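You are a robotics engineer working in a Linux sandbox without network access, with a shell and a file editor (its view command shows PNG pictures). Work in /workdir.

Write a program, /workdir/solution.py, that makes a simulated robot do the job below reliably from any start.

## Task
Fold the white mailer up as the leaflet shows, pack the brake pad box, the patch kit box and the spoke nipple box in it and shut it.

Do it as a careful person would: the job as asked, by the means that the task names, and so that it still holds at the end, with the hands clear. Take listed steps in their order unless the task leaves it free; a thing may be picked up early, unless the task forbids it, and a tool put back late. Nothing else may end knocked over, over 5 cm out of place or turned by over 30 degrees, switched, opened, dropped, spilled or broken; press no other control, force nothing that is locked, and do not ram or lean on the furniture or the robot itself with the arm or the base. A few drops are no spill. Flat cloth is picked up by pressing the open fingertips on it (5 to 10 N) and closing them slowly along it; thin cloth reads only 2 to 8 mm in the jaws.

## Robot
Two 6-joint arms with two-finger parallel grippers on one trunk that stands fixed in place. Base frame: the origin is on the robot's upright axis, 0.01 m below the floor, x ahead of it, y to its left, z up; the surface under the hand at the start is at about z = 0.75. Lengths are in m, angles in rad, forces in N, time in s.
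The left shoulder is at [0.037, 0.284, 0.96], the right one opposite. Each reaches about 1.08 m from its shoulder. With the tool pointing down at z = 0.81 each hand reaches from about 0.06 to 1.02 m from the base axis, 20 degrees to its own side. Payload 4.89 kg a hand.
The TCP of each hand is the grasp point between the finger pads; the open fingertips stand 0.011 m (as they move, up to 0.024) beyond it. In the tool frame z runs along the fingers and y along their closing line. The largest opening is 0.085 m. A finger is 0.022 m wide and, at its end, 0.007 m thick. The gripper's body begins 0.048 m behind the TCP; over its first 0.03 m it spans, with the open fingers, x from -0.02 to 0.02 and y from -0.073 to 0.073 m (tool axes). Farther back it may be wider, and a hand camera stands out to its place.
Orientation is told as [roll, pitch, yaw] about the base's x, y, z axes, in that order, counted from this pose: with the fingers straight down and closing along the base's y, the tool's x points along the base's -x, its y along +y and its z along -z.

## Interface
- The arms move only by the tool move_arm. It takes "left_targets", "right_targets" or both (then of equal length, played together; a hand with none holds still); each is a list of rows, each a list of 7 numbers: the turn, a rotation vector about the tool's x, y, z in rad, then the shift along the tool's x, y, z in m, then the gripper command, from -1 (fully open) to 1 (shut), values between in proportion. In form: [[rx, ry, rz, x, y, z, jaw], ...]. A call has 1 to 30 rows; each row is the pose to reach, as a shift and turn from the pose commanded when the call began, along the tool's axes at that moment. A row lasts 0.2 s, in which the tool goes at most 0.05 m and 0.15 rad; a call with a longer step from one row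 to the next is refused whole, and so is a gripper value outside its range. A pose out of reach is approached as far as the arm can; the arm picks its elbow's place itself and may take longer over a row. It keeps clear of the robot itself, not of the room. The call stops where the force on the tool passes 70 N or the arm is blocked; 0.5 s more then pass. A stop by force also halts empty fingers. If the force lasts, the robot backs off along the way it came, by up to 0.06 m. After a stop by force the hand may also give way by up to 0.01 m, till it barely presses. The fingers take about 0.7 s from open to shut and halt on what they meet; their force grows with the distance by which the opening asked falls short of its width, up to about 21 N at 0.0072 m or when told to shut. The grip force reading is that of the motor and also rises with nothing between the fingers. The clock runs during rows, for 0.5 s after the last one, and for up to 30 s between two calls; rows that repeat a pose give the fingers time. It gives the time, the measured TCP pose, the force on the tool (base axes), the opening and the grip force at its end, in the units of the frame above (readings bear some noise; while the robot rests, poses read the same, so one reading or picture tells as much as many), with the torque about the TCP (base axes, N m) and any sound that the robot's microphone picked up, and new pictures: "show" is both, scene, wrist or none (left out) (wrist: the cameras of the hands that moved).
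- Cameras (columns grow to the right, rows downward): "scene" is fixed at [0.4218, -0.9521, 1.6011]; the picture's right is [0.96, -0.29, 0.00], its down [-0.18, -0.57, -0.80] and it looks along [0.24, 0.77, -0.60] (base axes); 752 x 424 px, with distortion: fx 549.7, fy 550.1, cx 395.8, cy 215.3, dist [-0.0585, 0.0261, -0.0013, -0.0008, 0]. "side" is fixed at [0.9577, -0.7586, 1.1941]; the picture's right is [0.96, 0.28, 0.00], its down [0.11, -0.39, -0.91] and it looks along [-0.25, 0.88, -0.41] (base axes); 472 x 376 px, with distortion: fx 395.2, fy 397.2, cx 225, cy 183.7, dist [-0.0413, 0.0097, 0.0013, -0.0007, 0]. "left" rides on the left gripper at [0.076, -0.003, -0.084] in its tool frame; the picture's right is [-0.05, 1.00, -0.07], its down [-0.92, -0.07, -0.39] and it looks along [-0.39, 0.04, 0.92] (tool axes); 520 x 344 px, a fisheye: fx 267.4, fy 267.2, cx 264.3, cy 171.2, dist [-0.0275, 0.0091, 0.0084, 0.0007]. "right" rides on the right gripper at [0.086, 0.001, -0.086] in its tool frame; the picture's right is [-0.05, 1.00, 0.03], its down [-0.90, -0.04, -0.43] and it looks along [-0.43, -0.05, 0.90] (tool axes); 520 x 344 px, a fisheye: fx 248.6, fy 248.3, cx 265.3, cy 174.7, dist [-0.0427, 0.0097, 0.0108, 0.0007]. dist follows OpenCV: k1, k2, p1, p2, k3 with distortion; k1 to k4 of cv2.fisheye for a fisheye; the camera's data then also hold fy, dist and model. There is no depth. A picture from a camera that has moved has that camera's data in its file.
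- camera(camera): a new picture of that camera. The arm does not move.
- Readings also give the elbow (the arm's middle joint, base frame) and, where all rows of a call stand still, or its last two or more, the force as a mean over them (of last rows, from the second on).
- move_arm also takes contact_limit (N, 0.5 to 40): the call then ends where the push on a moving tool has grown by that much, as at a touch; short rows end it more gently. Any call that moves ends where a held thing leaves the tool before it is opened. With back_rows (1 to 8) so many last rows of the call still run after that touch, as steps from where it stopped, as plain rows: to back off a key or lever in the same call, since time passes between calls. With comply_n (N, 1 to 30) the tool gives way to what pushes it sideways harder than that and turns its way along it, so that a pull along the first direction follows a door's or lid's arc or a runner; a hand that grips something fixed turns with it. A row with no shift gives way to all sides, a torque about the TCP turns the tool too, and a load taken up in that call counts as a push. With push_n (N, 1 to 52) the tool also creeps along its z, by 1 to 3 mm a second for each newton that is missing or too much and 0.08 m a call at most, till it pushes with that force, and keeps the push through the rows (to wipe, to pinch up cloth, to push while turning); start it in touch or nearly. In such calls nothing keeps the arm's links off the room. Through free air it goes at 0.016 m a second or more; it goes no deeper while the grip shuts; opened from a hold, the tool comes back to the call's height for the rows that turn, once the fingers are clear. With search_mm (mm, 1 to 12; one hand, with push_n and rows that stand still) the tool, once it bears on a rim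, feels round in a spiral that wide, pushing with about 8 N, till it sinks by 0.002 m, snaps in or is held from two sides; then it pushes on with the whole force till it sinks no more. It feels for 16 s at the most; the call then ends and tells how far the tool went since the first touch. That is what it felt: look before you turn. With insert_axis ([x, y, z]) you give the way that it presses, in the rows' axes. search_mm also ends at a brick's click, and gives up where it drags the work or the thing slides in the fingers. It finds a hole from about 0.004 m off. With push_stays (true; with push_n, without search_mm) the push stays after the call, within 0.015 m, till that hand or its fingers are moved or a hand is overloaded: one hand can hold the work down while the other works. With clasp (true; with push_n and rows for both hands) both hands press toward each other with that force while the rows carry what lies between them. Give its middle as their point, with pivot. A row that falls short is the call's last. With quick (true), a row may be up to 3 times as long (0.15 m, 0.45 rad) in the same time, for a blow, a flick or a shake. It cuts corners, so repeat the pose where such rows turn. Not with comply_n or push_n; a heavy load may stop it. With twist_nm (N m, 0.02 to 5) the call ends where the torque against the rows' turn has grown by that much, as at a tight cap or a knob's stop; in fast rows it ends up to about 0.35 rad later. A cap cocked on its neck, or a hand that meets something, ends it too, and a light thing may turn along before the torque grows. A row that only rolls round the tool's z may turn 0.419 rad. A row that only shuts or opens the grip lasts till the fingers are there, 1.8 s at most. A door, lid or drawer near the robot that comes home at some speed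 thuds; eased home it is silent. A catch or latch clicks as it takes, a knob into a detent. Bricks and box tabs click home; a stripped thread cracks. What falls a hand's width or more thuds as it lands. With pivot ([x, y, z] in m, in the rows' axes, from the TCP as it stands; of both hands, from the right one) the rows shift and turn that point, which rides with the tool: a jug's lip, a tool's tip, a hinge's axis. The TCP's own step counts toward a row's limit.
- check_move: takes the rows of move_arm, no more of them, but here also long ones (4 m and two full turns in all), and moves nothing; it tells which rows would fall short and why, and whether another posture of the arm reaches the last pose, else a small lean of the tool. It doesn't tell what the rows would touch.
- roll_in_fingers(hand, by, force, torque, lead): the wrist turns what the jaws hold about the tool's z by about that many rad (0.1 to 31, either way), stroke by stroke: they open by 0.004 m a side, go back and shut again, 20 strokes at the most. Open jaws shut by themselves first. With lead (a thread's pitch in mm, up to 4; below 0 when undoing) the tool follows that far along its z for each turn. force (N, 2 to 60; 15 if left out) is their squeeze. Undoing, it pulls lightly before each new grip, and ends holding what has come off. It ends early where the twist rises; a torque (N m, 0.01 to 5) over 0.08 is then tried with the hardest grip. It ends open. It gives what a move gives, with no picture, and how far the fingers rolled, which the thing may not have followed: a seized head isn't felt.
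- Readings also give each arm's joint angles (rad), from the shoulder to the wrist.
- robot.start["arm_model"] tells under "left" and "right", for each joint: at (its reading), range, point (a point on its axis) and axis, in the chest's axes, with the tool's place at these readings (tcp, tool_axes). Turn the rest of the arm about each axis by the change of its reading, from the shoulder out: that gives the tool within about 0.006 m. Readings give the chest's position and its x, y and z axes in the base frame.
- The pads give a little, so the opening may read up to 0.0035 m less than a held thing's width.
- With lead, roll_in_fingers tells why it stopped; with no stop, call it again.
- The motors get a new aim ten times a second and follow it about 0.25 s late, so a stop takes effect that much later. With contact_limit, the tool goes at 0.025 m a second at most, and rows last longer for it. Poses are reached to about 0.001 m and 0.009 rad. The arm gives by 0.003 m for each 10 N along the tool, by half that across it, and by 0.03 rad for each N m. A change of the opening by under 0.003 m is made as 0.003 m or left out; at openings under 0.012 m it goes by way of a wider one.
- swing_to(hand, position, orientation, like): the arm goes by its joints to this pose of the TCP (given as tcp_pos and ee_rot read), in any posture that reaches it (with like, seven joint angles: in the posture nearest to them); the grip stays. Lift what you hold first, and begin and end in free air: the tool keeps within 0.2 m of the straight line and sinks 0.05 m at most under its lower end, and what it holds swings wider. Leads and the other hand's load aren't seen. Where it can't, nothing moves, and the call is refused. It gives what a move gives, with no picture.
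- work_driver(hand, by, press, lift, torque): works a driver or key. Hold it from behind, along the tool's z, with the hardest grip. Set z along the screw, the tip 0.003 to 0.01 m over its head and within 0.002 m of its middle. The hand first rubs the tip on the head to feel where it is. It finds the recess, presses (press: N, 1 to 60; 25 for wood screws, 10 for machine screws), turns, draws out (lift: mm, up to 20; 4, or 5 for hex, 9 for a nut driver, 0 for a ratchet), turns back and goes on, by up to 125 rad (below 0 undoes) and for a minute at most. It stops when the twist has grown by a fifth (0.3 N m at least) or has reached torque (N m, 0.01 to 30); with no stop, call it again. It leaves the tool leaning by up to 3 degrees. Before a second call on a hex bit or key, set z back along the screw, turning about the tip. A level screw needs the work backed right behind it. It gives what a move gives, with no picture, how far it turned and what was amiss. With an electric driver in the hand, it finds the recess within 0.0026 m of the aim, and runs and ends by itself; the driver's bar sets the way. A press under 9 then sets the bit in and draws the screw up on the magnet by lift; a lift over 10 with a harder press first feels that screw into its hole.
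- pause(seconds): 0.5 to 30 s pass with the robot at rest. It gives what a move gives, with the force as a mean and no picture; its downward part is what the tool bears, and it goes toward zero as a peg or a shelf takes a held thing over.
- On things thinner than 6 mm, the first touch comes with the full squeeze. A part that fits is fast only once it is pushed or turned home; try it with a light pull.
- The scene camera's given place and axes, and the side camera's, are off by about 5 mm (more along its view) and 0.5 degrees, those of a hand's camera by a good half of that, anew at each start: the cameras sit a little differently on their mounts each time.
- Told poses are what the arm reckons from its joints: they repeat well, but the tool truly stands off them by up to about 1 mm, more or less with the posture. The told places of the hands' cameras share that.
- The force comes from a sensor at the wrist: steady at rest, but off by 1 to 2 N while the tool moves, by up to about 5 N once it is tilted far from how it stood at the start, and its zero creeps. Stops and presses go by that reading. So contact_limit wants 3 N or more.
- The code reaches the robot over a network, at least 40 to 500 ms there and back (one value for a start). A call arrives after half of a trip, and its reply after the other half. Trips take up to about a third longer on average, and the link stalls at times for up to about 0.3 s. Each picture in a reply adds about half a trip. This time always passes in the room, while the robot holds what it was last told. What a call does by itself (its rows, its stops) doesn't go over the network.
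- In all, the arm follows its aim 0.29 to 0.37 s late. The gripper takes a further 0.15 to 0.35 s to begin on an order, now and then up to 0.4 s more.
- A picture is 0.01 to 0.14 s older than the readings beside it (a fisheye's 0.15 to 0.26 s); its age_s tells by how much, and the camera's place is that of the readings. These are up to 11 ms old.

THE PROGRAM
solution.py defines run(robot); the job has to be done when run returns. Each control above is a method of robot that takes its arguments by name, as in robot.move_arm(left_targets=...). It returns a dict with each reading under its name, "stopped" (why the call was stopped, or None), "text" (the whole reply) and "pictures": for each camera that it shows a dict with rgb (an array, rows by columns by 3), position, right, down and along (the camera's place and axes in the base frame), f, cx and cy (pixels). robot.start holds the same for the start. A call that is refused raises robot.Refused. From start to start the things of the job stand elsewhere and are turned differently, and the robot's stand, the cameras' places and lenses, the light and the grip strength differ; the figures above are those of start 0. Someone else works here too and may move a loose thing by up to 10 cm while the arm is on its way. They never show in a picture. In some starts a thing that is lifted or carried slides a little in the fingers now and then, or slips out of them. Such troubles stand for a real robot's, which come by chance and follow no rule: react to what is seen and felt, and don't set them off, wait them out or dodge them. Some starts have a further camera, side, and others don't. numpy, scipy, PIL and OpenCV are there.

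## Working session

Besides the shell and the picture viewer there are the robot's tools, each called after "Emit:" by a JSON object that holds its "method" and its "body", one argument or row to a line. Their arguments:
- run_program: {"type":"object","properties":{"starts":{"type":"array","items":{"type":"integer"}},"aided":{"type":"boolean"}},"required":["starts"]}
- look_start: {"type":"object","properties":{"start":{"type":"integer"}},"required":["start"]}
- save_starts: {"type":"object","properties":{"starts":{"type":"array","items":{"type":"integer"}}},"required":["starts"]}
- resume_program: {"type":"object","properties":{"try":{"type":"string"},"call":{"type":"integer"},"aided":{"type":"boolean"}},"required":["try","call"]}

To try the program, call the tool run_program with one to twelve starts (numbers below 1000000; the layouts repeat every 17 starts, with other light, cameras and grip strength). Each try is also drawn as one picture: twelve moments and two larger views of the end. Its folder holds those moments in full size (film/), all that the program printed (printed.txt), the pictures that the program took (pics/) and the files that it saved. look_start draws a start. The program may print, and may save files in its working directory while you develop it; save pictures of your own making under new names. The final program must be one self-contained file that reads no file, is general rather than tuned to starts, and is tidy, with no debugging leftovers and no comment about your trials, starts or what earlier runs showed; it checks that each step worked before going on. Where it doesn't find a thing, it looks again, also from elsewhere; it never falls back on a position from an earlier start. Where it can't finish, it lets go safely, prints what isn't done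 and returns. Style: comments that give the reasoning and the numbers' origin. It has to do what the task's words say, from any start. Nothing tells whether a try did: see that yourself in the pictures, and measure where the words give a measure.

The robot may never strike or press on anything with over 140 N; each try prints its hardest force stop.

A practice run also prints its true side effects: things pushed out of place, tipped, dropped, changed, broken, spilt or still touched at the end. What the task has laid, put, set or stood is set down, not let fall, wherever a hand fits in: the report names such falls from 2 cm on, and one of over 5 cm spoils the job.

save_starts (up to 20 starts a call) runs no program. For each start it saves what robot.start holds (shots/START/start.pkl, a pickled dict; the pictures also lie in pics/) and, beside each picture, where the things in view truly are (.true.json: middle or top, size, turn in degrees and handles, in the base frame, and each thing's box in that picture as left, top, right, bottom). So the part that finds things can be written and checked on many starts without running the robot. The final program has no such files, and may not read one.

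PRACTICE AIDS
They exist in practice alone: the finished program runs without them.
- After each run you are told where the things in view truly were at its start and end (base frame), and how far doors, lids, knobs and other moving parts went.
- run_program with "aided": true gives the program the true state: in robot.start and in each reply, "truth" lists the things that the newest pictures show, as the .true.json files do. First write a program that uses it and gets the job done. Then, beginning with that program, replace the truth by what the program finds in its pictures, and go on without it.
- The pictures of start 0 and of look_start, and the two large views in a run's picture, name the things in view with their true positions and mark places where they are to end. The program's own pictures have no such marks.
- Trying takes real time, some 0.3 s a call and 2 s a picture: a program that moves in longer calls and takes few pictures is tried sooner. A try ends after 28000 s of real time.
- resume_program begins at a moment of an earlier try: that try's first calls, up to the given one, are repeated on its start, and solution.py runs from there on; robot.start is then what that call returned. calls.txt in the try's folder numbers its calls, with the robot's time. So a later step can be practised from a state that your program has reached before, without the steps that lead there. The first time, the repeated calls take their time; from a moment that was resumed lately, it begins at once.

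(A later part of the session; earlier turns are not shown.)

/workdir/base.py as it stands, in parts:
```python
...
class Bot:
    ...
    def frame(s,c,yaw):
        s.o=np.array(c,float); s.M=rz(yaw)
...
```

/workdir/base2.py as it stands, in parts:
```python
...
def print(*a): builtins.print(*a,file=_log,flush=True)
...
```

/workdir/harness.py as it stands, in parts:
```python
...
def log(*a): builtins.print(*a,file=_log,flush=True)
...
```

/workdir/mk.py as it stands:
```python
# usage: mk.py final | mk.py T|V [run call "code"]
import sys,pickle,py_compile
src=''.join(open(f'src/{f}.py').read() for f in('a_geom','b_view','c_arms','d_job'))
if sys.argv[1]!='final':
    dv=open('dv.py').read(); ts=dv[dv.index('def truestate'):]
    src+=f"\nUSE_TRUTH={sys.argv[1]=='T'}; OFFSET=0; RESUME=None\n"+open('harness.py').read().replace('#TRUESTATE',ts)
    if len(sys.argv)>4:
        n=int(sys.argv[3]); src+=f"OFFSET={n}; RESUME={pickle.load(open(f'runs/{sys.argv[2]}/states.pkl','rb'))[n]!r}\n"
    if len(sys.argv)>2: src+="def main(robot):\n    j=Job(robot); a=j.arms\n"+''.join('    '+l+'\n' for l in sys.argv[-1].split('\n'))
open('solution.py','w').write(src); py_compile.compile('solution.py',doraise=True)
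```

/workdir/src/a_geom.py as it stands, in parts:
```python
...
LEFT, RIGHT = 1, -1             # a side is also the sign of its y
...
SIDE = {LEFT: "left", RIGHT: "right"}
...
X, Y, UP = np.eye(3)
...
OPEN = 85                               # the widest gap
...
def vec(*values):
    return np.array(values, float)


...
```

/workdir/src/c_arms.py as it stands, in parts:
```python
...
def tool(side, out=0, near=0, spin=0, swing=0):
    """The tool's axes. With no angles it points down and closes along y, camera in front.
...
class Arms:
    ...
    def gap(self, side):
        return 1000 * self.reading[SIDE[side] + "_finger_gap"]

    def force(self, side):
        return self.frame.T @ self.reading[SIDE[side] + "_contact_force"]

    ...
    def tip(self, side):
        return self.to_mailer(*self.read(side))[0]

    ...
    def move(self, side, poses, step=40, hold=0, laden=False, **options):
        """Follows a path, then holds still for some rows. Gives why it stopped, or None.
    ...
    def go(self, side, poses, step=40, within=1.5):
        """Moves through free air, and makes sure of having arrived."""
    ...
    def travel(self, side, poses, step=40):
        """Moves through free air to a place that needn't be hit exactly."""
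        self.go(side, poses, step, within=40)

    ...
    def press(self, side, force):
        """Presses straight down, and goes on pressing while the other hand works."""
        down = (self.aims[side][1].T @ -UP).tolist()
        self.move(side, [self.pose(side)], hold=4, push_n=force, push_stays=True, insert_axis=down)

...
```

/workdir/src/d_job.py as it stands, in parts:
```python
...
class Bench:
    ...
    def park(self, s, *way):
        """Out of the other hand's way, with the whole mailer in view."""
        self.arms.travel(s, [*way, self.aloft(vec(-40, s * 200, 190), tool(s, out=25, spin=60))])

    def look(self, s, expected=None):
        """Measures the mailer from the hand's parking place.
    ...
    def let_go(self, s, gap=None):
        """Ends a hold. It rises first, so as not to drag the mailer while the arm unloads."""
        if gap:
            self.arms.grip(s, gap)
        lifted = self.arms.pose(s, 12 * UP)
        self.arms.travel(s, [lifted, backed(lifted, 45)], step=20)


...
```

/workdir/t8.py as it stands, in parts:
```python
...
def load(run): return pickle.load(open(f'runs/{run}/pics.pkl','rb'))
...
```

```bash
cd /workdir && grep -v -E "^\[" runs/086_start371869/log.txt | sed 's/  */ /g' | cut -c1-150
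```

```text
 LOOK 483 main:1685 0s q0.37 d[-0.2 -0.6 -0. ] ERR[ 0.4 -0.4 0.2] lT:90/93 rT:90/93
EXP 96 23 26 85 0
 963.9 [ 1. -0. 0. 0.] [ 1. -96.9 67.8] [-2.1 -4.1 21.9] 86.5 12.1
 966.6 [ 1. -0. 0. 0.] [ 1.8 -98.1 66.5] [-1.5 -7.5 23.3] 86.8 14.4
 969.2 [ 1. -0. 0. 0.] [ 0.6 -97. 49. ] [-0.3 -2.6 10.6] 88.1 4.2
 971.9 [ 1. -0. 0. 0.] [ 0.3 -97. 48.6] [-0.6 -2.6 9.9] 88.1 4.2
 974.5 [ 1. -0. 0. 0.] [ 0.2 -97. 48.5] [-0.5 -2.3 9.9] 88.1 3.8
 977.2 [ 1. -0. 0. 0.] [ 0.2 -97. 48.5] [-0.5 -2.5 9.8] 88.1 3.9
 LOOK 497 main:1685 0s q0.37 d[0.1 2.6 0. ] ERR[0.4 0.1 0.2] lbE:87/90 lT:89/93 rT:90/93
EXP 96 23 14 85 0
 991.4 [0. 0. 0. 0.] [ 1.1 -96.9 68.8] [-1.8 -1.7 13.9] 85.5 5.4
 994.0 [0. 0. 0. 0.] [ 1.1 -96.9 68.8] [-1.6 -1.9 14. ] 85.5 5.6
 996.7 [0. 0. 0. 0.] [ 1.1 -96.9 68.8] [-1.9 -1.8 13.7] 85.5 4.9
 999.3 [0. 0. 0. 0.] [ 1.1 -97. 68.8] [-1.8 -1.9 13.6] 85.5 5.2
 1002.0 [0. 0. 0. 0.] [ 1.1 -97. 68.8] [-1.6 -2. 13.6] 85.5 4.7
 1004.6 [0. 0. 0. 0.] [ 1.1 -97. 68.7] [-1.7 -1.8 13.7] 85.5 4.9
 LOOK 510 main:1685 0s q0.37 d[-0.1 -0.3 -0.1] ERR[ 0.3 -0.3 0.2] lbE:87/90 lT:89/93 rT:90/93
EXP 96 23 26 80 0
 1019.1 [0. 0. 0. 0.] [ 1.5 -96.9 67.7] [-3.8 -6.1 24.4] 78.5 12.1
 1021.8 [0. 0. 0. 0.] [ 1.5 -96.9 67.7] [-3.3 -5.9 24.2] 78.5 12.1
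 1024.5 [0. 0. 0. 0.] [ 1.5 -96.9 67.7] [-3.3 -5.8 24.3] 78.5 11.5
 1027.1 [0. 0. 0. 0.] [ 1.5 -96.9 67.7] [-3.3 -5.7 24.2] 78.5 12.0
 1029.7 [0. 0. 0. 0.] [ 1.5 -96.9 67.7] [-3.3 -5.7 24.1] 78.5 11.5
 1032.4 [0. 0. 0. 0.] [ 1.6 -96.9 67.7] [-3.3 -5.8 24.2] 78.5 11.7
 LOOK 524 main:1685 0s q0.37 d[0.2 0.6 0. ] ERR[0.5 0.3 0.2] lbE:87/90 lT:89/93 rT:89/93
EXP 96 23 26 85 1
 1046.8 [0. 0. 0. 0.] [ 1.3 -96.3 69.1] [-2.8 -1.7 20.7] 85.1 9.6
 1049.5 [0. 0. 0. 0.] [ 1.1 -96.5 68.9] [-3. -1.8 20.1] 85.1 9.5
 1052.1 [0. 0. 0. 0.] [ 1.1 -96.5 68.9] [-2.9 -1.8 20.1] 85.1 9.4
 1054.7 [0. 0. 0. 0.] [ 1.1 -96.5 68.8] [-3.1 -1.9 19.9] 85.1 9.4
 1057.4 [0. 0. 0. 0.] [ 1.1 -96.5 68.8] [-2.9 -1.7 20.1] 85.1 9.8
 1060.0 [0. 0. 0. 0.] [ 1.2 -96.5 68.8] [-3.1 -1.9 19.9] 85.1 9.5
 LOOK 537 main:1685 0s q0.37 d[ 0.1 -0. 0.1] ERR[0.6 0.3 0.2] lbE:87/90 lT:89/93 rT:89/93
EXP 96 18 26 85 0
 1073.5 [0. 0. 0. 0.] [ 1.2 -96.4 69.1] [-3.4 -2.2 24. ] 85.5 12.1
 1076.1 [0. 0. 0. 0.] [ 1.2 -96.4 69. ] [-3.5 -3.7 24.6] 85.5 12.6
 1078.8 [0. 0. 0. 0.] [ 1.2 -96.4 68.9] [-3.3 -3.6 24.6] 85.5 13.1
 1081.4 [0. 0. 0. 0.] [ 1.2 -96.4 68.9] [-3.4 -3.8 24.8] 85.5 13.3
 1084.1 [0. 0. 0. 0.] [ 1.3 -96.4 68.9] [-3.4 -3.7 24.6] 85.5 13.1
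 1086.7 [0. 0. 0. 0.] [ 1.3 -96.4 68.9] [-3.2 -3.6 24.9] 85.5 13.0
 LOOK 550 main:1685 0s q0.37 d[-0.2 0.1 -0.1] ERR[ 0.1 0.1 -0. ] lbE:87/90 lT:89/93 rT:89/93
EXP 96 23 18 85 1
 1100.2 [0. 0. 0. 0.] [ 1.1 -96.2 69.2] [-1.6 -1.1 16.6] 84.8 7.0
 1102.9 [0. 0. 0. 0.] [ 1.1 -96.3 69.1] [-1.7 -1.3 16.3] 84.8 6.5
 1105.5 [0. 0. 0. 0.] [ 1.1 -96.3 69.1] [-1.9 -1.3 16.4] 84.8 6.9
 1108.2 [0. 0. 0. 0.] [ 1.1 -96.3 69.1] [-1.9 -1.3 16. ] 84.8 7.0
 1110.8 [0. 0. 0. 0.] [ 1.1 -96.3 69.1] [-2. -1.7 15.9] 84.8 7.0
 1113.5 [0. 0. 0. 0.] [ 1.1 -96.4 69.1] [-1.7 -1.5 16.2] 84.8 6.7
```

```bash
cd /workdir && cat > xh.txt <<'EOF'
def box():
    t=SPY.T['white mailer']; p=a.frame.T@(np.array(t['centre'])*1000-a.origin); return vec(p[0],p[1],p[2],t['yaw']-j.mailer['yaw'],t['tilt'],*[SPY.T[f'white mailer {SIDE[s]} {k}']['now'] for k in('outer wall','wall top','inner wall')])
s=RIGHT
for y,out,f,g,mode in [(96,23,26,OPEN,0),(96,23,26,OPEN,0),(94,23,26,OPEN,0),(96,23,26,OPEN,0),(96,23,35,OPEN,1)]:
    j.look(s)
    pose=(vec(0,s*y,72),tool(s,out=out,spin=90),g)
    a.go(s,[(pose[0]+60*UP,*pose[1:])],within=5); a.go(s,[pose],step=20,within=5)
    b0=box()
    if mode==0: a.press(s,f)
    else: a.move(s,[a.pose(s,-(4+0.3*f)*UP)],step=2)
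    log('EXP',y,out,f,g,mode)
    for k in range(8):
        log('   ',round(a.reading['time'],1),box()-b0,a.tip(s),a.force(s),round(a.gap(s),1),a.reading[SIDE[s]+'_grip_force']); a.move(-s,[a.pose(-s)],hold=2)
    if a.tip(s)[2]<60: robot.camera(camera='right'); robot.camera(camera='left'); robot.camera(camera='scene')
    j.let_go(s); j.park(s)
EOF
python3 mk.py V 085_start371869 481 "$(cat xh.txt)"
```

```text
(no output)
```

Emit:
{"method": "resume_program", "body": {
  "try": "085_start371869",
  "call": 481,
  "aided": true
}}

```text
start 371869: the program ran to its end; ended at 1072 s after 86 calls; force stops 0; side effects: none; picture: runs/087_start371869/film.png
truly, at the start (base frame, m): white mailer middle [0.602, -0.002, 0.74], turned -80.0 degrees; brake pad box middle [0.603, 0.356, 0.747], turned -73.0 degrees; white mailer inside top [0.606, -0.002, 0.742], turned -80.0 degrees; patch kit box middle [0.648, -0.321, 0.747], turned -107.0 degrees; spoke nipple box middle [0.747, -0.316, 0.747], turned -96.0 degrees; white mailer left inner wall middle [0.569, 0.192, 0.74], turned to 0.0 degrees (shut 90.0, open 0.0); white mailer left wall top middle [0.575, 0.157, 0.74], turned to 0.0 degrees (shut 90.0, open 0.0); white mailer left outer wall middle [0.581, 0.122, 0.74], turned to -0.0 degrees (shut 90.0, open 0.0); white mailer left back ear middle [0.669, 0.126, 0.74], turned to 0.0 degrees (shut 90.0, open 0.0); white mailer left front ear middle [0.496, 0.096, 0.74], turned to -0.0 degrees (shut 90.0, open 0.0); white mailer right inner wall middle [0.635, -0.197, 0.74], turned to 0.0 degrees (shut 90.0, open 0.0); white mailer left lid wing middle [0.758, 0.132, 0.74], turned to 0.0 degrees (shut 90.0, open 0.0); white mailer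 back wall middle [0.69, 0.013, 0.74], turned to -0.0 degrees (shut 90.0, open 0.0); white mailer right wall top middle [0.629, -0.162, 0.74], turned to 0.0 degrees (shut 90.0, open 0.0); white mailer front wall middle [0.514, -0.017, 0.74], turned to 0.0 degrees (shut 90.0, open 0.0); white mailer right outer wall middle [0.623, -0.127, 0.74], turned to -0.0 degrees (shut 90.0, open 0.0)
truly, at the end (base frame, m): white mailer middle [0.611, 0.001, 0.74], turned -87.0 degrees; brake pad box middle [0.61, 0.052, 0.75], turned 3.0 degrees; white mailer inside top [0.615, 0.001, 0.742], turned -87.0 degrees; patch kit box middle [0.617, -0.05, 0.75], turned -177.0 degrees; spoke nipple box middle [0.614, 0.001, 0.75], turned -177.0 degrees; white mailer left lid wing middle [0.642, 0.085, 0.862], turned to 89.6 degrees (shut 90.0, open 0.0); white mailer right lid wing middle [0.65, -0.079, 0.862], turned to 90.6 degrees (shut 90.0, open 0.0); white mailer left wall top middle [0.607, 0.091, 0.805], turned to 93.1 degrees (shut 90.0, open 0.0); white mailer right wall top middle [0.616, -0.089, 0.805], turned to 92.9 degrees (shut 90.0, open 0.0); white mailer left outer wall middle [0.607, 0.094, 0.773], turned to 89.6 degrees (shut 90.0, open 0.0); white mailer left inner wall middle [0.607, 0.087, 0.773], turned to 86.2 degrees (shut 90.0, open 0.0); white mailer right outer wall middle [0.616, -0.092, 0.773], turned to 89.6 degrees (shut 90.0, open 0.0); white mailer right inner wall middle [0.616, -0.085, 0.773], turned to 86.4 degrees (shut 90.0, open 0.0); white mailer tuck flap middle [0.647, 0.003, 0.929], turned to 62.6 degrees (shut 90.0, open 0.0); white mailer lid middle [0.67, 0.004, 0.86], turned to -3.0 degrees (shut 90.0, open 0.0); white mailer front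 wall middle [0.555, -0.002, 0.773], turned to 89.7 degrees (shut 90.0, open 0.0)
truly, parts that move: white mailer left inner wall turns from 90 (shut) to 0 (open) degrees: 0 at the start, 0 to 86.2 on the way, 86.2 at the end; white mailer left wall top turns from 90 (shut) to 0 (open) degrees: 0 at the start, 0 to 93.2 on the way, 93.1 at the end; white mailer left outer wall turns from 90 (shut) to 0 (open) degrees: -0 at the start, -0 to 89.6 on the way, 89.6 at the end; white mailer left back ear turns from 90 (shut) to 0 (open) degrees: 0 at the start, 0 to 89.5 on the way, 89.5 at the end; white mailer left front ear turns from 90 (shut) to 0 (open) degrees: -0 at the start, -0 to 89.5 on the way, 89.5 at the end; white mailer right inner wall turns from 90 (shut) to 0 (open) degrees: 0 at the start, 0 to 86.4 on the way, 86.4 at the end; white mailer left lid wing turns from 90 (shut) to 0 (open) degrees: 0 at the start, 0 to 89.7 on the way, 89.6 at the end; white mailer back wall turns from 90 (shut) to 0 (open) degrees: -0 at the start, -0 to 90.3 on the way, 90.3 at the end
```

```bash
cd /workdir && grep -v -E "^\[" runs/087_start371869/log.txt | sed 's/  */ /g' | cut -c1-150; ls runs/087_start371869/pics | head -30
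```

```text
 LOOK 483 main:1685 0s q0.37 d[-0.2 -0.5 -0. ] ERR[ 0.4 -0.2 0.2] lT:90/93 rT:90/93
EXP 96 23 26 85 0
 963.8 [ 1. -0. 0. 0. 0. 0.8 0. 0. ] [ 0.2 -97.6 67.7] [-2.8 -4.2 22. ] 86.5 10.8
 965.2 [ 1. -0. 0. 0. 0. 0.8 0. 0. ] [ 0.4 -98.6 66.9] [-2.9 -6.8 24.9] 86.8 14.7
 966.6 [ 1. -0. 0. 0. 0. 0.8 0. 0. ] [ 0.4 -98.6 66.9] [-2.8 -7. 24.6] 86.8 14.9
 968.0 [ 1. -0. 0. 0. 0. 0.8 0. 0. ] [ 0.4 -98.7 66.7] [-2.7 -7.3 24.1] 86.8 13.8
 969.4 [ 1. -0. 0. 0. 0. 0.8 0. 0. ] [ 1.4 -99.2 64.3] [-0.9 -7.9 20.9] 87.1 13.6
 970.9 [ 1. -0. 0. 0. 0. 0.8 0. 0. ] [ 0.2 -98.1 51.7] [-0.1 -3. 12.9] 88.1 6.1
 972.7 [ 1.4 9. 0. 1. 0. 0. -0.2 0.2] [ -0.6 -96.5 42.1] [-0.8 -0.6 1.1] 85.1 0.0
 974.0 [ 1.4 9. 0. 1. 0. 0. -0.2 0.2] [ -0.6 -96.5 42.1] [-0.9 -0.6 0.8] 85.1 0.0
 LOOK 502 main:1685 0s q0.37 d[0.4 9.8 0.3] ERR[0.2 0. 0.2] lT:89/93 rT:90/93
EXP 96 23 26 85 0
 987.0 [0. 0. 0. 0. 0. 0.8 0. 0. ] [ 0.9 -96.7 68.4] [-2.8 -2.7 24.4] 86.5 9.7
 988.3 [0. 0. 0. 0. 0. 0.8 0. 0. ] [ 0.9 -97.2 67.9] [-2.7 -4.4 24.8] 86.5 12.9
 989.7 [0. 0. 0. 0. 0. 0.8 0. 0. ] [ 0.7 -97.1 68. ] [-3.2 -4.8 24.8] 86.8 12.9
 991.1 [0. 0. 0. 0. 0. 0.8 0. 0. ] [ 0.7 -97.1 67.9] [-2.7 -4.5 24.7] 86.8 13.6
 992.5 [0. 0. 0. 0. 0. 0.8 0. 0. ] [ 0.7 -97. 67.9] [-2.8 -4.4 24.8] 86.8 13.1
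 993.9 [0. 0. 0. 0. 0. 0.8 0. 0. ] [ 0.7 -97. 67.9] [-2.8 -4.5 24.7] 86.8 13.5
 995.3 [0. 0. 0. 0. 0. 0.8 0. 0. ] [ 0.7 -97. 67.9] [-2.9 -4.6 24.7] 86.8 13.9
 996.6 [0. 0. 0. 0. 0. 0.8 0. 0. ] [ 0.7 -97. 67.9] [-2.7 -4.5 24.6] 86.8 12.9
 LOOK 518 main:1685 0s q0.37 d[ 0.2 0.1 -0. ] ERR[0.4 0. 0.2] lT:89/93 rT:90/93
EXP 94 23 26 85 0
 1009.5 [0. 0. 0. 0. 0. 0.8 0. 0. ] [ 1. -96.2 68. ] [-2.7 -4.4 22.6] 86.5 12.1
 1010.9 [0. 0. 0. 0. 0. 0.8 0. 0. ] [ 2. -97. 66.8] [-1.7 -7. 23.3] 86.8 13.8
 1012.3 [0. 0. 0. 0. 0. 0.8 0. 0. ] [ 2. -97.4 62.3] [-2.1 -8.4 22.9] 87.4 14.0
 1013.6 [ 0. 1. 0. 0. 0. 0.1 -0.1 0. ] [ 1.2 -95.5 50.4] [-0.5 -2.3 12.1] 88.1 4.2
 1015.0 [ 0. 1. 0. 0. 0. 0.2 -0.1 0. ] [ 0.7 -95.5 47.9] [-0.1 -1.9 8.5] 88.1 3.1
 1016.4 [ 0. 1. 0. 0. 0. 0.2 -0.1 0. ] [ 0.7 -95.5 47.9] [-0.2 -1.9 8.4] 88.1 3.1
 1017.8 [ 0. 1. 0. 0. 0. 0.2 -0.1 0. ] [ 0.7 -95.5 47.9] [-0.1 -1.7 8.2] 88.1 3.2
 1019.1 [ 0. 1. 0. 0. 0. 0.2 -0.1 0. ] [ 0.7 -95.5 47.9] [ 0.1 -1.7 8.2] 88.1 2.9
 LOOK 537 main:1685 0s q0.37 d[0.1 3.2 0.2] ERR[ 0.1 -0. 0.1] lT:89/93 rT:89/93
EXP 96 23 26 85 0
 1032.9 [0. 0. 0. 0. 0. 0.8 0. 0. ] [ 1.1 -97.3 67.9] [-2.6 -2.6 22.2] 86.5 11.7
 1034.3 [0. 0. 0. 0. 0. 0.8 0. 0. ] [ 1.2 -97.6 67.6] [-3. -3.9 24.7] 86.8 13.6
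 1035.7 [0. 0. 0. 0. 0. 0.8 0. 0. ] [ 1.2 -97.7 67.5] [-2.8 -4.1 24.8] 86.8 14.5
 1037.1 [0. 0. 0. 0. 0. 0.8 0. 0. ] [ 1.2 -97.7 67.5] [-2.8 -4.2 24.8] 86.8 13.7
 1038.4 [0. 0. 0. 0. 0. 0.8 0. 0. ] [ 1.2 -97.7 67.5] [-2.8 -4.2 24.6] 86.8 13.8
 1039.8 [0. 0. 0. 0. 0. 0.8 0. 0. ] [ 1.2 -97.7 67.5] [-2.8 -4.2 24.8] 86.8 13.9
 1041.2 [0. 0. 0. 0. 0. 0.8 0. 0. ] [ 1.3 -97.7 67.5] [-2.7 -4.2 24.5] 86.8 14.3
 1042.6 [0. 0. 0. 0. 0. 0.8 0. 0. ] [ 1.3 -97.6 67.5] [-2.7 -4.2 24.6] 86.8 14.0
 LOOK 553 main:1685 0s q0.37 d[-0.1 -1.1 0.1] ERR[ 0. -1.2 0.2] lO:92/90 lT:89/93 rT:89/93
EXP 96 23 35 85 1
 1056.6 [0. 0. 0. 0. 0. 0.8 0. 0. ] [ 1.5 -98. 67. ] [-2.9 -3.3 20.3] 86.5 10.2
 1058.0 [0. 0. 0. 0. 0. 0.8 0. 0. ] [ 1.3 -98.3 66.7] [-2.6 -3.6 20.6] 86.5 10.6
 1059.4 [0. 0. 0. 0. 0. 0.8 0. 0. ] [ 1.3 -98.3 66.7] [-2.5 -3.6 20.5] 86.5 11.0
 1060.8 [0. 0. 0. 0. 0. 0.8 0. 0. ] [ 1.3 -98.3 66.7] [-2.5 -3.9 20.4] 86.5 10.8
 1062.2 [0. 0. 0. 0. 0. 0.8 0. 0. ] [ 1.2 -98.4 66.7] [-2.6 -4. 20.4] 86.5 10.6
 1063.5 [0. 0. 0. 0. 0. 0.8 0. 0. ] [ 1.2 -98.4 66.7] [-2.7 -3.8 20.2] 86.5 11.0
 1064.9 [0. 0. 0. 0. 0. 0.8 0. 0. ] [ 1.2 -98.4 66.7] [-2.7 -3.8 20.3] 86.5 11.5
 1066.3 [0. 0. 0. 0. 0. 0.8 0. 0. ] [ 1.2 -98.4 66.6] [-2.8 -4. 20.3] 86.5 10.9
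537_right.json
537_right.png
539_right.json
539_right.png
552_right.json
552_right.png
553_left.json
553_left.png
554_scene.json
554_scene.png
558_right.json
558_right.png
574_right.json
574_right.png
586_right.json
586_right.png
587_left.json
587_left.png
588_scene.json
588_scene.png
593_right.json
593_right.png
609_right.json
609_right.png
```

```bash
cd /workdir && python3 -c "
from PIL import Image
d='runs/087_start371869/pics/'
a=[Image.open(d+f).convert('RGB') for f in('552_right.png','553_left.png')]
a=[i.resize((i.width*3//2,i.height*3//2),Image.LANCZOS) for i in a]
m=Image.new('RGB',(sum(i.width for i in a),a[0].height))
x=0
for i in a: m.paste(i,(x,0)); x+=i.width
m.save('v/a.png')"
```

```text
(no output)
```

View /workdir/v/a.png

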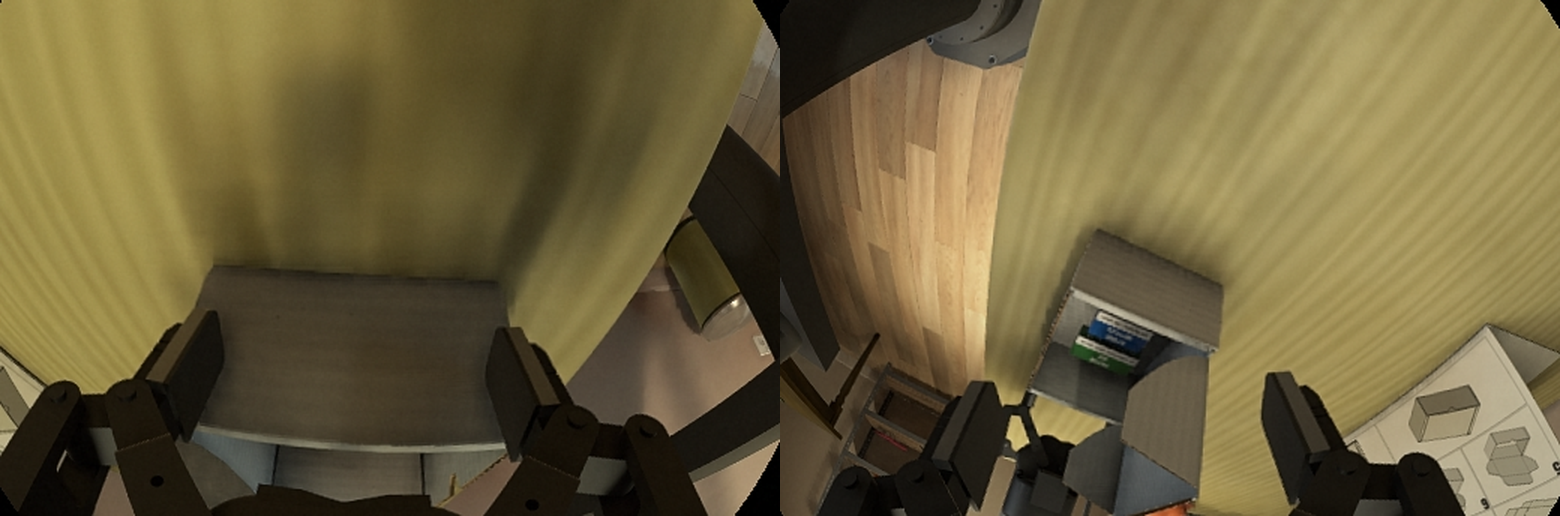

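```bash
cd /workdir && cat > xh.txt <<'EOF'
def box():
    t=SPY.T['white mailer']; p=a.frame.T@(np.array(t['centre'])*1000-a.origin); return vec(p[0],p[1],t['yaw']-j.mailer['yaw'])
for s in (RIGHT,LEFT,RIGHT):
  j.look(s)
  for y,out,f,mode in [(96,23,20,0),(96,23,20,1),(96,23,26,1),(96,21,20,1),(96,21,26,1),(96,23,17,0)]:
    pose=(vec(0,s*y,72),tool(s,out=out,spin=90),OPEN)
    a.go(s,[(pose[0]+20*UP,*pose[1:])],within=5); a.go(s,[pose],step=20,within=5)
    b0=box()
    if mode: a.move(s,[a.pose(s,-(3+0.3*f)*UP)],step=1)
    f0=a.force(s)
    a.press(s,f)
    f1=a.force(s)
    a.move(-s,[a.pose(-s)],hold=28)
    log('EXP',s,y,out,f,mode,f0,f1,box()-b0,a.tip(s),a.force(s),round(a.gap(s),1))
    bad=a.tip(s)[2]<64
    a.travel(s,[a.pose(s,22*UP)],step=10)
    if bad: j.let_go(s); j.look(s)
  j.let_go(s); j.park(s)
EOF
python3 mk.py V 085_start371869 481 "$(cat xh.txt)"
```

```text
(no output)
```

Emit:
{"method": "resume_program", "body": {
  "try": "085_start371869",
  "call": 481,
  "aided": true
}}

```text
start 371869: the program ran to its end; ended at 1236 s after 117 calls; force stops 0; side effects: none; picture: runs/088_start371869/film.png
truly, at the start (base frame, m): white mailer middle [0.602, -0.002, 0.74], turned -80.0 degrees; brake pad box middle [0.603, 0.356, 0.747], turned -73.0 degrees; white mailer inside top [0.606, -0.002, 0.742], turned -80.0 degrees; patch kit box middle [0.648, -0.321, 0.747], turned -107.0 degrees; spoke nipple box middle [0.747, -0.316, 0.747], turned -96.0 degrees; white mailer left inner wall middle [0.569, 0.192, 0.74], turned to 0.0 degrees (shut 90.0, open 0.0); white mailer left wall top middle [0.575, 0.157, 0.74], turned to 0.0 degrees (shut 90.0, open 0.0); white mailer left outer wall middle [0.581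, 0.122, 0.74], turned to -0.0 degrees (shut 90.0, open 0.0); white mailer left back ear middle [0.669, 0.126, 0.74], turned to 0.0 degrees (shut 90.0, open 0.0); white mailer left front ear middle [0.496, 0.096, 0.74], turned to -0.0 degrees (shut 90.0, open 0.0); white mailer right inner wall middle [0.635, -0.197, 0.74], turned to 0.0 degrees (shut 90.0, open 0.0); white mailer left lid wing middle [0.758, 0.132, 0.74], turned to 0.0 degrees (shut 90.0, open 0.0); white mailer back wall middle [0.69, 0.013, 0.74], turned to -0.0 degrees (shut 90.0, open 0.0); white mailer right wall top middle [0.629, -0.162, 0.74], turned to 0.0 degrees (shut 90.0, open 0.0); white mailer front wall middle [0.514, -0.017, 0.74], turned to 0.0 degrees (shut 90.0, open 0.0); white mailer right outer wall middle [0.623, -0.127, 0.74], turned to -0.0 degrees (shut 90.0, open 0.0)
truly, at the end (base frame, m): white mailer middle [0.611, -0.007, 0.74], turned -88.0 degrees; brake pad box middle [0.61, 0.045, 0.75], turned 2.0 degrees; white mailer inside top [0.615, -0.006, 0.742], turned -88.0 degrees; patch kit box middle [0.616, -0.057, 0.75], turned -178.0 degrees; spoke nipple box middle [0.614, -0.006, 0.75], turned -178.0 degrees; white mailer left lid wing middle [0.642, 0.077, 0.861], turned to 89.6 degrees (shut 90.0, open 0.0); white mailer right lid wing middle [0.649, -0.087, 0.861], turned to 90.6 degrees (shut 90.0, open 0.0); white mailer left wall top middle [0.607, 0.084, 0.805], turned to 93.0 degrees (shut 90.0, open 0.0); white mailer right wall top middle [0.615, -0.097, 0.805], turned to 93.0 degrees (shut 90.0, open 0.0); white mailer left outer wall middle [0.607, 0.087, 0.773], turned to 89.6 degrees (shut 90.0, open 0.0); white mailer right outer wall middle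 [0.615, -0.1, 0.773], turned to 89.6 degrees (shut 90.0, open 0.0); white mailer left inner wall middle [0.608, 0.08, 0.773], turned to 86.3 degrees (shut 90.0, open 0.0); white mailer right inner wall middle [0.615, -0.093, 0.773], turned to 86.4 degrees (shut 90.0, open 0.0); white mailer tuck flap middle [0.646, -0.005, 0.929], turned to 62.5 degrees (shut 90.0, open 0.0); white mailer lid middle [0.669, -0.004, 0.86], turned to -2.5 degrees (shut 90.0, open 0.0); white mailer front wall middle [0.555, -0.009, 0.773], turned to 89.7 degrees (shut 90.0, open 0.0)
truly, parts that move: white mailer left inner wall turns from 90 (shut) to 0 (open) degrees: 0 at the start, 0 to 86.3 on the way, 86.3 at the end; white mailer left wall top turns from 90 (shut) to 0 (open) degrees: 0 at the start, 0 to 93.2 on the way, 93 at the end; white mailer left outer wall turns from 90 (shut) to 0 (open) degrees: -0 at the start, -0 to 90.3 on the way, 89.6 at the end; white mailer left back ear turns from 90 (shut) to 0 (open) degrees: 0 at the start, 0 to 0 on the way, 0 at the end; white mailer left front ear turns from 90 (shut) to 0 (open) degrees: -0 at the start, -0 to -0 on the way, -0 at the end; white mailer right inner wall turns from 90 (shut) to 0 (open) degrees: 0 at the start, 0 to 86.4 on the way, 86.4 at the end; white mailer left lid wing turns from 90 (shut) to 0 (open) degrees: 0 at the start, 0 to 89.7 on the way, 89.6 at the end; white mailer back wall turns from 90 (shut) to 0 (open) degrees: -0 at the start, -0 to 90.3 on the way, 90.3 at the end
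```

```bash
cd /workdir && grep -E "^EXP" runs/088_start371869/log.txt | sed 's/  */ /g' | cut -c1-150; for d in runs/08[135]_* runs/078_*; do echo -n "$(basename $d) "; grep -B1 -A7 -m1 -E "close_lid:" $d/log.txt | grep -oE "F\[[^]]*\] g[0-9.]+/[0-9]+" | sed 's/  */ /g; s/\[ /[/' | awk 'NR==1{printf "%s | ",$0} NR>2{gsub(/F\[/,"");gsub(/\]/,""); printf "%.0f,%.0f ",$1,$3}'; echo; done
```

```text
EXP -1 96 23 20 0 [-1.1 -0.7 0.8] [-3.3 -2. 18. ] [ 1. -0. 0.] [ 0.7 -96.2 69. ] [-2.9 -2.2 20.5] 86.1
EXP -1 96 23 20 1 [-2.5 -1.4 13.4] [-1.4 -2.6 17.4] [0. 0. 0.] [ 1.2 -96.1 68.4] [-1.5 -3. 18.5] 86.1
EXP -1 96 23 26 1 [-3.5 -1.7 15.8] [-4.4 -5.7 24.1] [0. 0. 0.] [ 2.4 -98.3 59.2] [-0.7 -5.5 17.2] 88.1
EXP -1 96 21 20 1 [-2. -0.6 13.4] [-2.9 -1.9 20.7] [0. 0. 0.] [ 1.2 -96.7 68.8] [-3.1 -1.8 20.4] 86.1
EXP -1 96 21 26 1 [-2.2 -1. 17.9] [-3.1 -3.4 25. ] [0. 0. 0.] [ 0.5 -96.1 68.4] [-3.1 -3.4 24.9] 86.5
EXP -1 96 23 17 0 [-1. -1.2 0.9] [-2.8 -1.7 16. ] [0. 0. 0.] [ 1.3 -96.1 69.2] [-2.5 -1.7 15.9] 85.5
EXP 1 96 23 20 0 [-1.8 -0.5 3.9] [-4.4 0.5 20. ] [0. 0. 0.] [ 0.3 96.5 69.3] [-4.1 0.4 19.7] 85.5
EXP 1 96 23 20 1 [-4.2 0.6 16.7] [-4.7 0.6 21.3] [0. 0. 0.] [ 1.1 95.7 69.1] [-4.3 0.2 21.5] 85.5
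EXP 1 96 23 26 1 [-3.9 0.1 21.5] [-3.8 0.4 25.4] [0. 0. 0.] [ 1.1 96.1 68.8] [-3.7 0.4 24.9] 86.1
EXP 1 96 21 20 1 [-3.6 -0.2 16.9] [-2.8 0.1 19.1] [0. 0. 0.] [ 0. 96.1 69.3] [-2.8 0. 19.1] 85.5
EXP 1 96 21 26 1 [-3.3 0.2 20.5] [-3.9 0.5 25. ] [-0. -1. 0.] [ 1.2 96.1 68.8] [-3.9 0.6 25.6] 86.1
EXP 1 96 23 17 0 [-1.6 -0.2 3.4] [-3.6 0.7 16.9] [0. 0. 0.] [ 0.5 96. 69. ] [-3.2 0.1 16.9] 85.5
EXP -1 96 23 20 0 [-1. -0.8 1.1] [-2.8 -1.4 18.3] [0. 0. 0.] [ 1.2 -96.7 68.5] [-3.2 -1.6 19.9] 86.1
EXP -1 96 23 20 1 [-3.4 -1.6 14. ] [-2.8 -1.7 18.7] [0. 0. 0.] [ 0.6 -95.2 69. ] [-2.6 -1.7 18.3] 85.5
EXP -1 96 23 26 1 [-2.2 -0.9 15.7] [-2.8 -6.2 25.3] [0. 0. 0.] [ 0.4 -97.7 67.2] [-2.9 -6.1 25. ] 86.8
EXP -1 96 21 20 1 [-1.6 -1.2 13.5] [-2.7 -1.6 18.8] [0. 0. 0.] [ 0.7 -96.2 68.4] [-2.6 -1.9 18.4] 85.5
EXP -1 96 21 26 1 [-1.5 -1.1 16.1] [-3. -2.6 24.9] [0. 0. 0.] [ 1.8 -96.7 67.8] [-2.9 -2.6 24.9] 86.5
EXP -1 96 23 17 0 [-0.7 -0.5 1. ] [-2.4 -1.6 15. ] [0. 0. 0.] [ 0.2 -95.7 68.7] [-1.6 -1.9 16.1] 86.1
081_start13794 F[-2.2 1.4 24.4] g85.6/1 | 1,3 2,0 -1,5 -0,3 2,2 1,3 0,-1 
081_start160568 F[-6.5 -1.3 24.6] g85.6/2 | 0,3 -1,2 -4,4 -0,0 -1,2 -0,3 0,-0 
081_start301379 F[-3.3 -0.7 26.3] g85.9/6 | 2,2 -0,2 -4,3 -2,2 2,2 2,9 1,-1 
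081_start307028 F[-4.1 1.2 24.7] g85.6/1 | 1,2 2,0 -3,3 -2,1 3,2 2,7 1,0 
081_start391391 F[-5.4 -0.7 26.2] g85.8/2 | 2,2 1,1 -4,4 -1,2 2,3 0,3 0,-0 
081_start419218 F[-5.8 -1.5 25.1] g85.6/2 | -0,2 -1,1 -6,4 -4,3 -1,2 -2,2 -1,-1 
081_start426891 F[-1.4 -0.2 24.3] g85.7/2 | 0,4 0,2 -3,7 -3,2 2,4 2,10 1,0 
081_start530417 F[-3.8 -2. 26.5] g85.6/3 | 0,2 2,1 -4,4 -3,2 0,2 2,8 0,-1 
081_start539304 F[-2.5 -0.3 23.9] g86.1/7 | -0,4 -0,2 -3,4 -2,1 1,3 1,8 -0,-0 
081_start591216 F[-3.4 2.2 26.6] g85.5/3 | -0,3 -1,2 -2,4 -1,5 -0,3 -1,2 -0,0 
081_start734200 F[-4.9 2.7 26.2] g85.3/13 | 1,3 1,2 -3,4 -0,3 2,2 0,4 1,-0 
081_start744156 F[-5.9 -0.7 25.2] g85.6/1 | 1,4 -0,2 -4,4 -1,2 3,3 1,9 0,0 
083_start115813 F[-4.7 1.9 26.1] g85.7/3 | -1,4 -1,3 -5,5 -2,4 0,4 -1,5 -1,1 
083_start159729 F[-4.4 -2.2 26.6] g85.7/3 | -0,3 -1,2 -5,3 -3,2 3,1 -0,7 -1,-1 
083_start438604 F[-1.4 -2.3 26.7] g86.1/6 | 1,3 -0,3 -4,5 -2,3 3,4 1,9 -0,1 
083_start529409 F[-4.6 0.6 24.2] g85.5/1 | -0,4 1,2 -5,4 -4,3 1,2 0,9 -1,2 
083_start55331 F[-3.5 0.8 24.4] g85.7/2 | 0,3 1,1 -4,3 -4,2 -1,1 2,8 0,-0 
083_start569779 F[-1.5 1.3 24.7] g86.1/8 | -0,1 0,2 -0,1 -4,3 -1,2 3,3 2,9 
083_start957076 F[-3.9 -1.5 25.4] g85.5/0 | -0,3 -1,1 -5,2 -3,1 0,4 1,9 -1,-1 
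083_start971522 F[-4.3 -2.7 26. ] g85.7/3 | 1,4 1,3 -3,7 -1,3 4,3 2,9 1,0 
085_start371869 F[-2.7 -4.4 22.4] g86.5/11 | 1,4 -0,2 -1,2 13,40 4,10 1,5 -0,-0 
085_start529855 F[-2.7 1.1 24.1] g84.4/12 | -0,4 2,-0 -4,5 -2,4 -1,2 -0,5 -0,-0 
085_start561940 F[-3.3 -1.6 25.1] g86.1/5 | 1,3 0,2 -3,4 2,4 2,3 2,8 1,0 
078_start170006 F[-3.6 1.5 24.9] g85.6/2 | 1,3 0,2 -3,6 -3,2 3,3 0,2 0,0 
078_start202954 F[-5.4 -0.3 24.7] g85.8/3 | 1,2 -0,2 -4,5 -1,2 4,3 -0,4 -0,-0 
078_start340014 F[-2.1 0.9 23.9] g86.0/11 | 1,3 0,2 -4,6 -0,2 2,2 2,8 0,-0 
078_start400941 F[-3.9 1.6 25.3] g85.5/1 | -0,3 1,1 -3,4 -3,1 2,2 1,8 0,-0 
078_start473880 F[-3.2 1.9 24.3] g86.0/5 | -0,3 -1,2 -5,3 -2,3 2,3 2,9 -0,-1 
078_start474454 F[-6.4 0.2 26.4] g85.5/2 | 1,3 -0,2 -4,5 -3,3 0,2 -0,3 1,0 
078_start488369 F[-3.4 2.4 24.6] g86.0/5 | 0,2 0,1 -3,6 -1,2 1,1 -0,4 0,-1 
078_start510009 F[-6.2 -0.7 26.7] g85.7/4 | 0,3 0,2 -4,4 -1,3 1,5 3,10 1,-0 
078_start587063 F[-2.6 0.3 25. ] g85.7/1 | 1,3 2,2 -3,4 1,3 4,3 3,9 1,0 
078_start680012 F[-1.8 -0.5 23.6] g85.5/3 | 1,2 -0,1 -4,4 -3,5 -0,-0 -0,2 0,-1 
078_start898585 F[-6.4 -3.1 25.9] g85.5/2 | -1,0 0,3 -0,2 -4,6 -3,2 2,2 1,8 
078_start907896 F[-2.4 0.5 24. ] g86.1/5 | 1,2 1,1 -4,4 -0,4 3,3 2,7 0,-0 
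```

```bash
cd /workdir && cat > t24.py <<'EOF'
import pickle,glob,sys
for d in sorted(sum((glob.glob(f'runs/{p}_start*') for p in sys.argv[1:]),[])):
    try: P=pickle.load(open(d+'/pics.pkl','rb'))
    except Exception as e: print(d,e); continue
    out=[]
    for p in P:
        if p['tag'].startswith('shut_lid') and p.get('fit') and 'true' in p:
            f,t=p['fit'],p['true']; out.append(f"op {180-f['back']-f['lid']:.1f}/{180-t['back']-t['lid']:.1f} T {f['flap']:.0f}/{t['flap']:.0f}")
    print(d[5:],' | '.join(out))
EOF
python3 t24.py 078 081 083 085; W=170 ./lg 085_start561940 434 470
```

```text
078_start170006 op -2.0/-2.0 T 98/98
078_start202954 op -2.7/-2.7 T 86/86
078_start340014 op -3.2/-3.2 T 110/110
078_start400941 op -3.2/-3.2 T 85/85
078_start473880 op -0.6/-0.6 T 107/107
078_start474454 op -1.6/-1.6 T 98/98
078_start488369 op -3.2/-3.2 T 92/92
078_start510009 op -3.0/-3.0 T 82/82
078_start587063 op -3.1/-3.1 T 95/95
078_start680012 op -2.9/-2.9 T 98/98
078_start898585 op -2.8/-2.8 T 76/76
078_start907896 op -2.9/-2.9 T 110/110
081_start13794 op -3.3/-3.3 T 98/98
081_start160568 op -3.0/-3.0 T 110/110
081_start301379 op -2.2/-2.2 T 95/95
081_start307028 op -3.1/-3.1 T 86/86
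081_start391391 op -2.4/-2.4 T 110/110
081_start419218 op -2.6/-2.6 T 80/80
081_start426891 op -2.6/-2.6 T 79/79
081_start530417 op -3.3/-3.3 T 83/83
081_start539304 op -2.9/-2.9 T 92/92
081_start591216 op 12.2/12.2 T 111/111 | op 10.8/10.8 T 112/112 | op 11.0/11.0 T 107/107 | op 11.1/11.1 T 113/113 | op 11.0/11.0 T 101/101
081_start734200 op -3.1/-3.1 T 93/93
081_start744156 op -3.1/-3.1 T 98/98
083_start115813 op -2.9/-2.9 T 86/86 | op -2.0/-2.7 T 86/86
083_start159729 op -2.9/-2.9 T 85/85 | op -2.0/-2.4 T 86/86
083_start438604 op -3.0/-3.0 T 101/101 | op -2.4/-2.3 T 101/101
083_start529409 op -2.4/-2.4 T 98/98 | op -2.8/-2.4 T 85/85
083_start55331 op -2.9/-2.9 T 85/85 | op -2.6/-2.2 T 84/84
083_start569779 op -4.1/-4.1 T 80/80 | op -2.9/-2.5 T 80/80
083_start957076 op -3.5/-3.5 T 81/81 | op -1.9/-2.5 T 40/40
083_start971522 op -2.9/-2.9 T 98/98 | op -2.4/-2.2 T 98/98
085_start371869 op 2.0/98.2 T 52/68 | op -3.5/98.2 T 57/68
085_start529855 op -3.2/-3.2 T 95/95
085_start561940 op -2.6/-2.6 T 86/86
[436] pin:830 r[-0.4 -96.9 132.5] F[-1.4 -0.4 1.1] g85.3/0 
[437] pin:831 r[-0.4 -96. 72. ] F[-1.2 -1. 1.5] g85.3/0 
[438] pin:832 r[0.5 -96.7 66.9] F[-3.3 -1.6 25.1] g86.1/5 
[439] close_lid:1506 l[28.1 0.3 161.6] F[0.7 -1.1 0.3] g83.5/0 
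[440] close_lid:1509 l[-49.5 -0.4 126.5] F[1.3 -0.6 2.8] g83.5/1 Lid=50 
[442] close_lid:1511 l[-33.9 0.3 123.3] F[0.4 0.1 2.3] g51.6/1 Lid=48 T=66 white=[-5 8 3]1/0 brake=[-3 59 13]1/0 patch=[-2 -44 12]1/0 spoke=[-2 8 13]1/0 
[443] close_lid:1513 l[-11.8 -0.3 105.8] F[-3. -1. 4.5] g51.9/3 T=120 
[444] close_lid:1514 l[-22.3 0.1 83. ] F[1.8 -1.5 3.6] g52.5/4 Lid=64 
[445] close_lid:1517 l[-27.5 0.1 92.3] F[2.3 -0.3 3.2] g63.2/2 T=105 
[446] press_lid:1522 l[-30.7 0.4 69. ] F[2.5 -0.5 8.1] g63.5/2 Lid=91 T=88 
[448] travel:631 l[-33.9 -0.2 77.5] F[0.8 -0.1 0. ] g63.2/0 
[449] travel:631 l[-34. -0.3 147.4] F[0.8 -0.7 0. ] g63.2/0 
[450] travel:631 r[-0.3 -114.1 95.3] F[-0.7 -0.5 1. ] g85.3/0 
[451] travel:631 r[-48.3 -197.8 190.3] F[-0.6 -0.3 0.7] g85.3/0 
[452] travel:631 l[-32. 201.4 190.2] F[-0.2 -2.6 1.6] g85.3/0 
 LOOK 453 shut_lid:1540 1s q0.36 Lid=91 T=86 d[-5.7 9.9 0.4] ERR[-0.2 1. 0.3] rT:90/93
```

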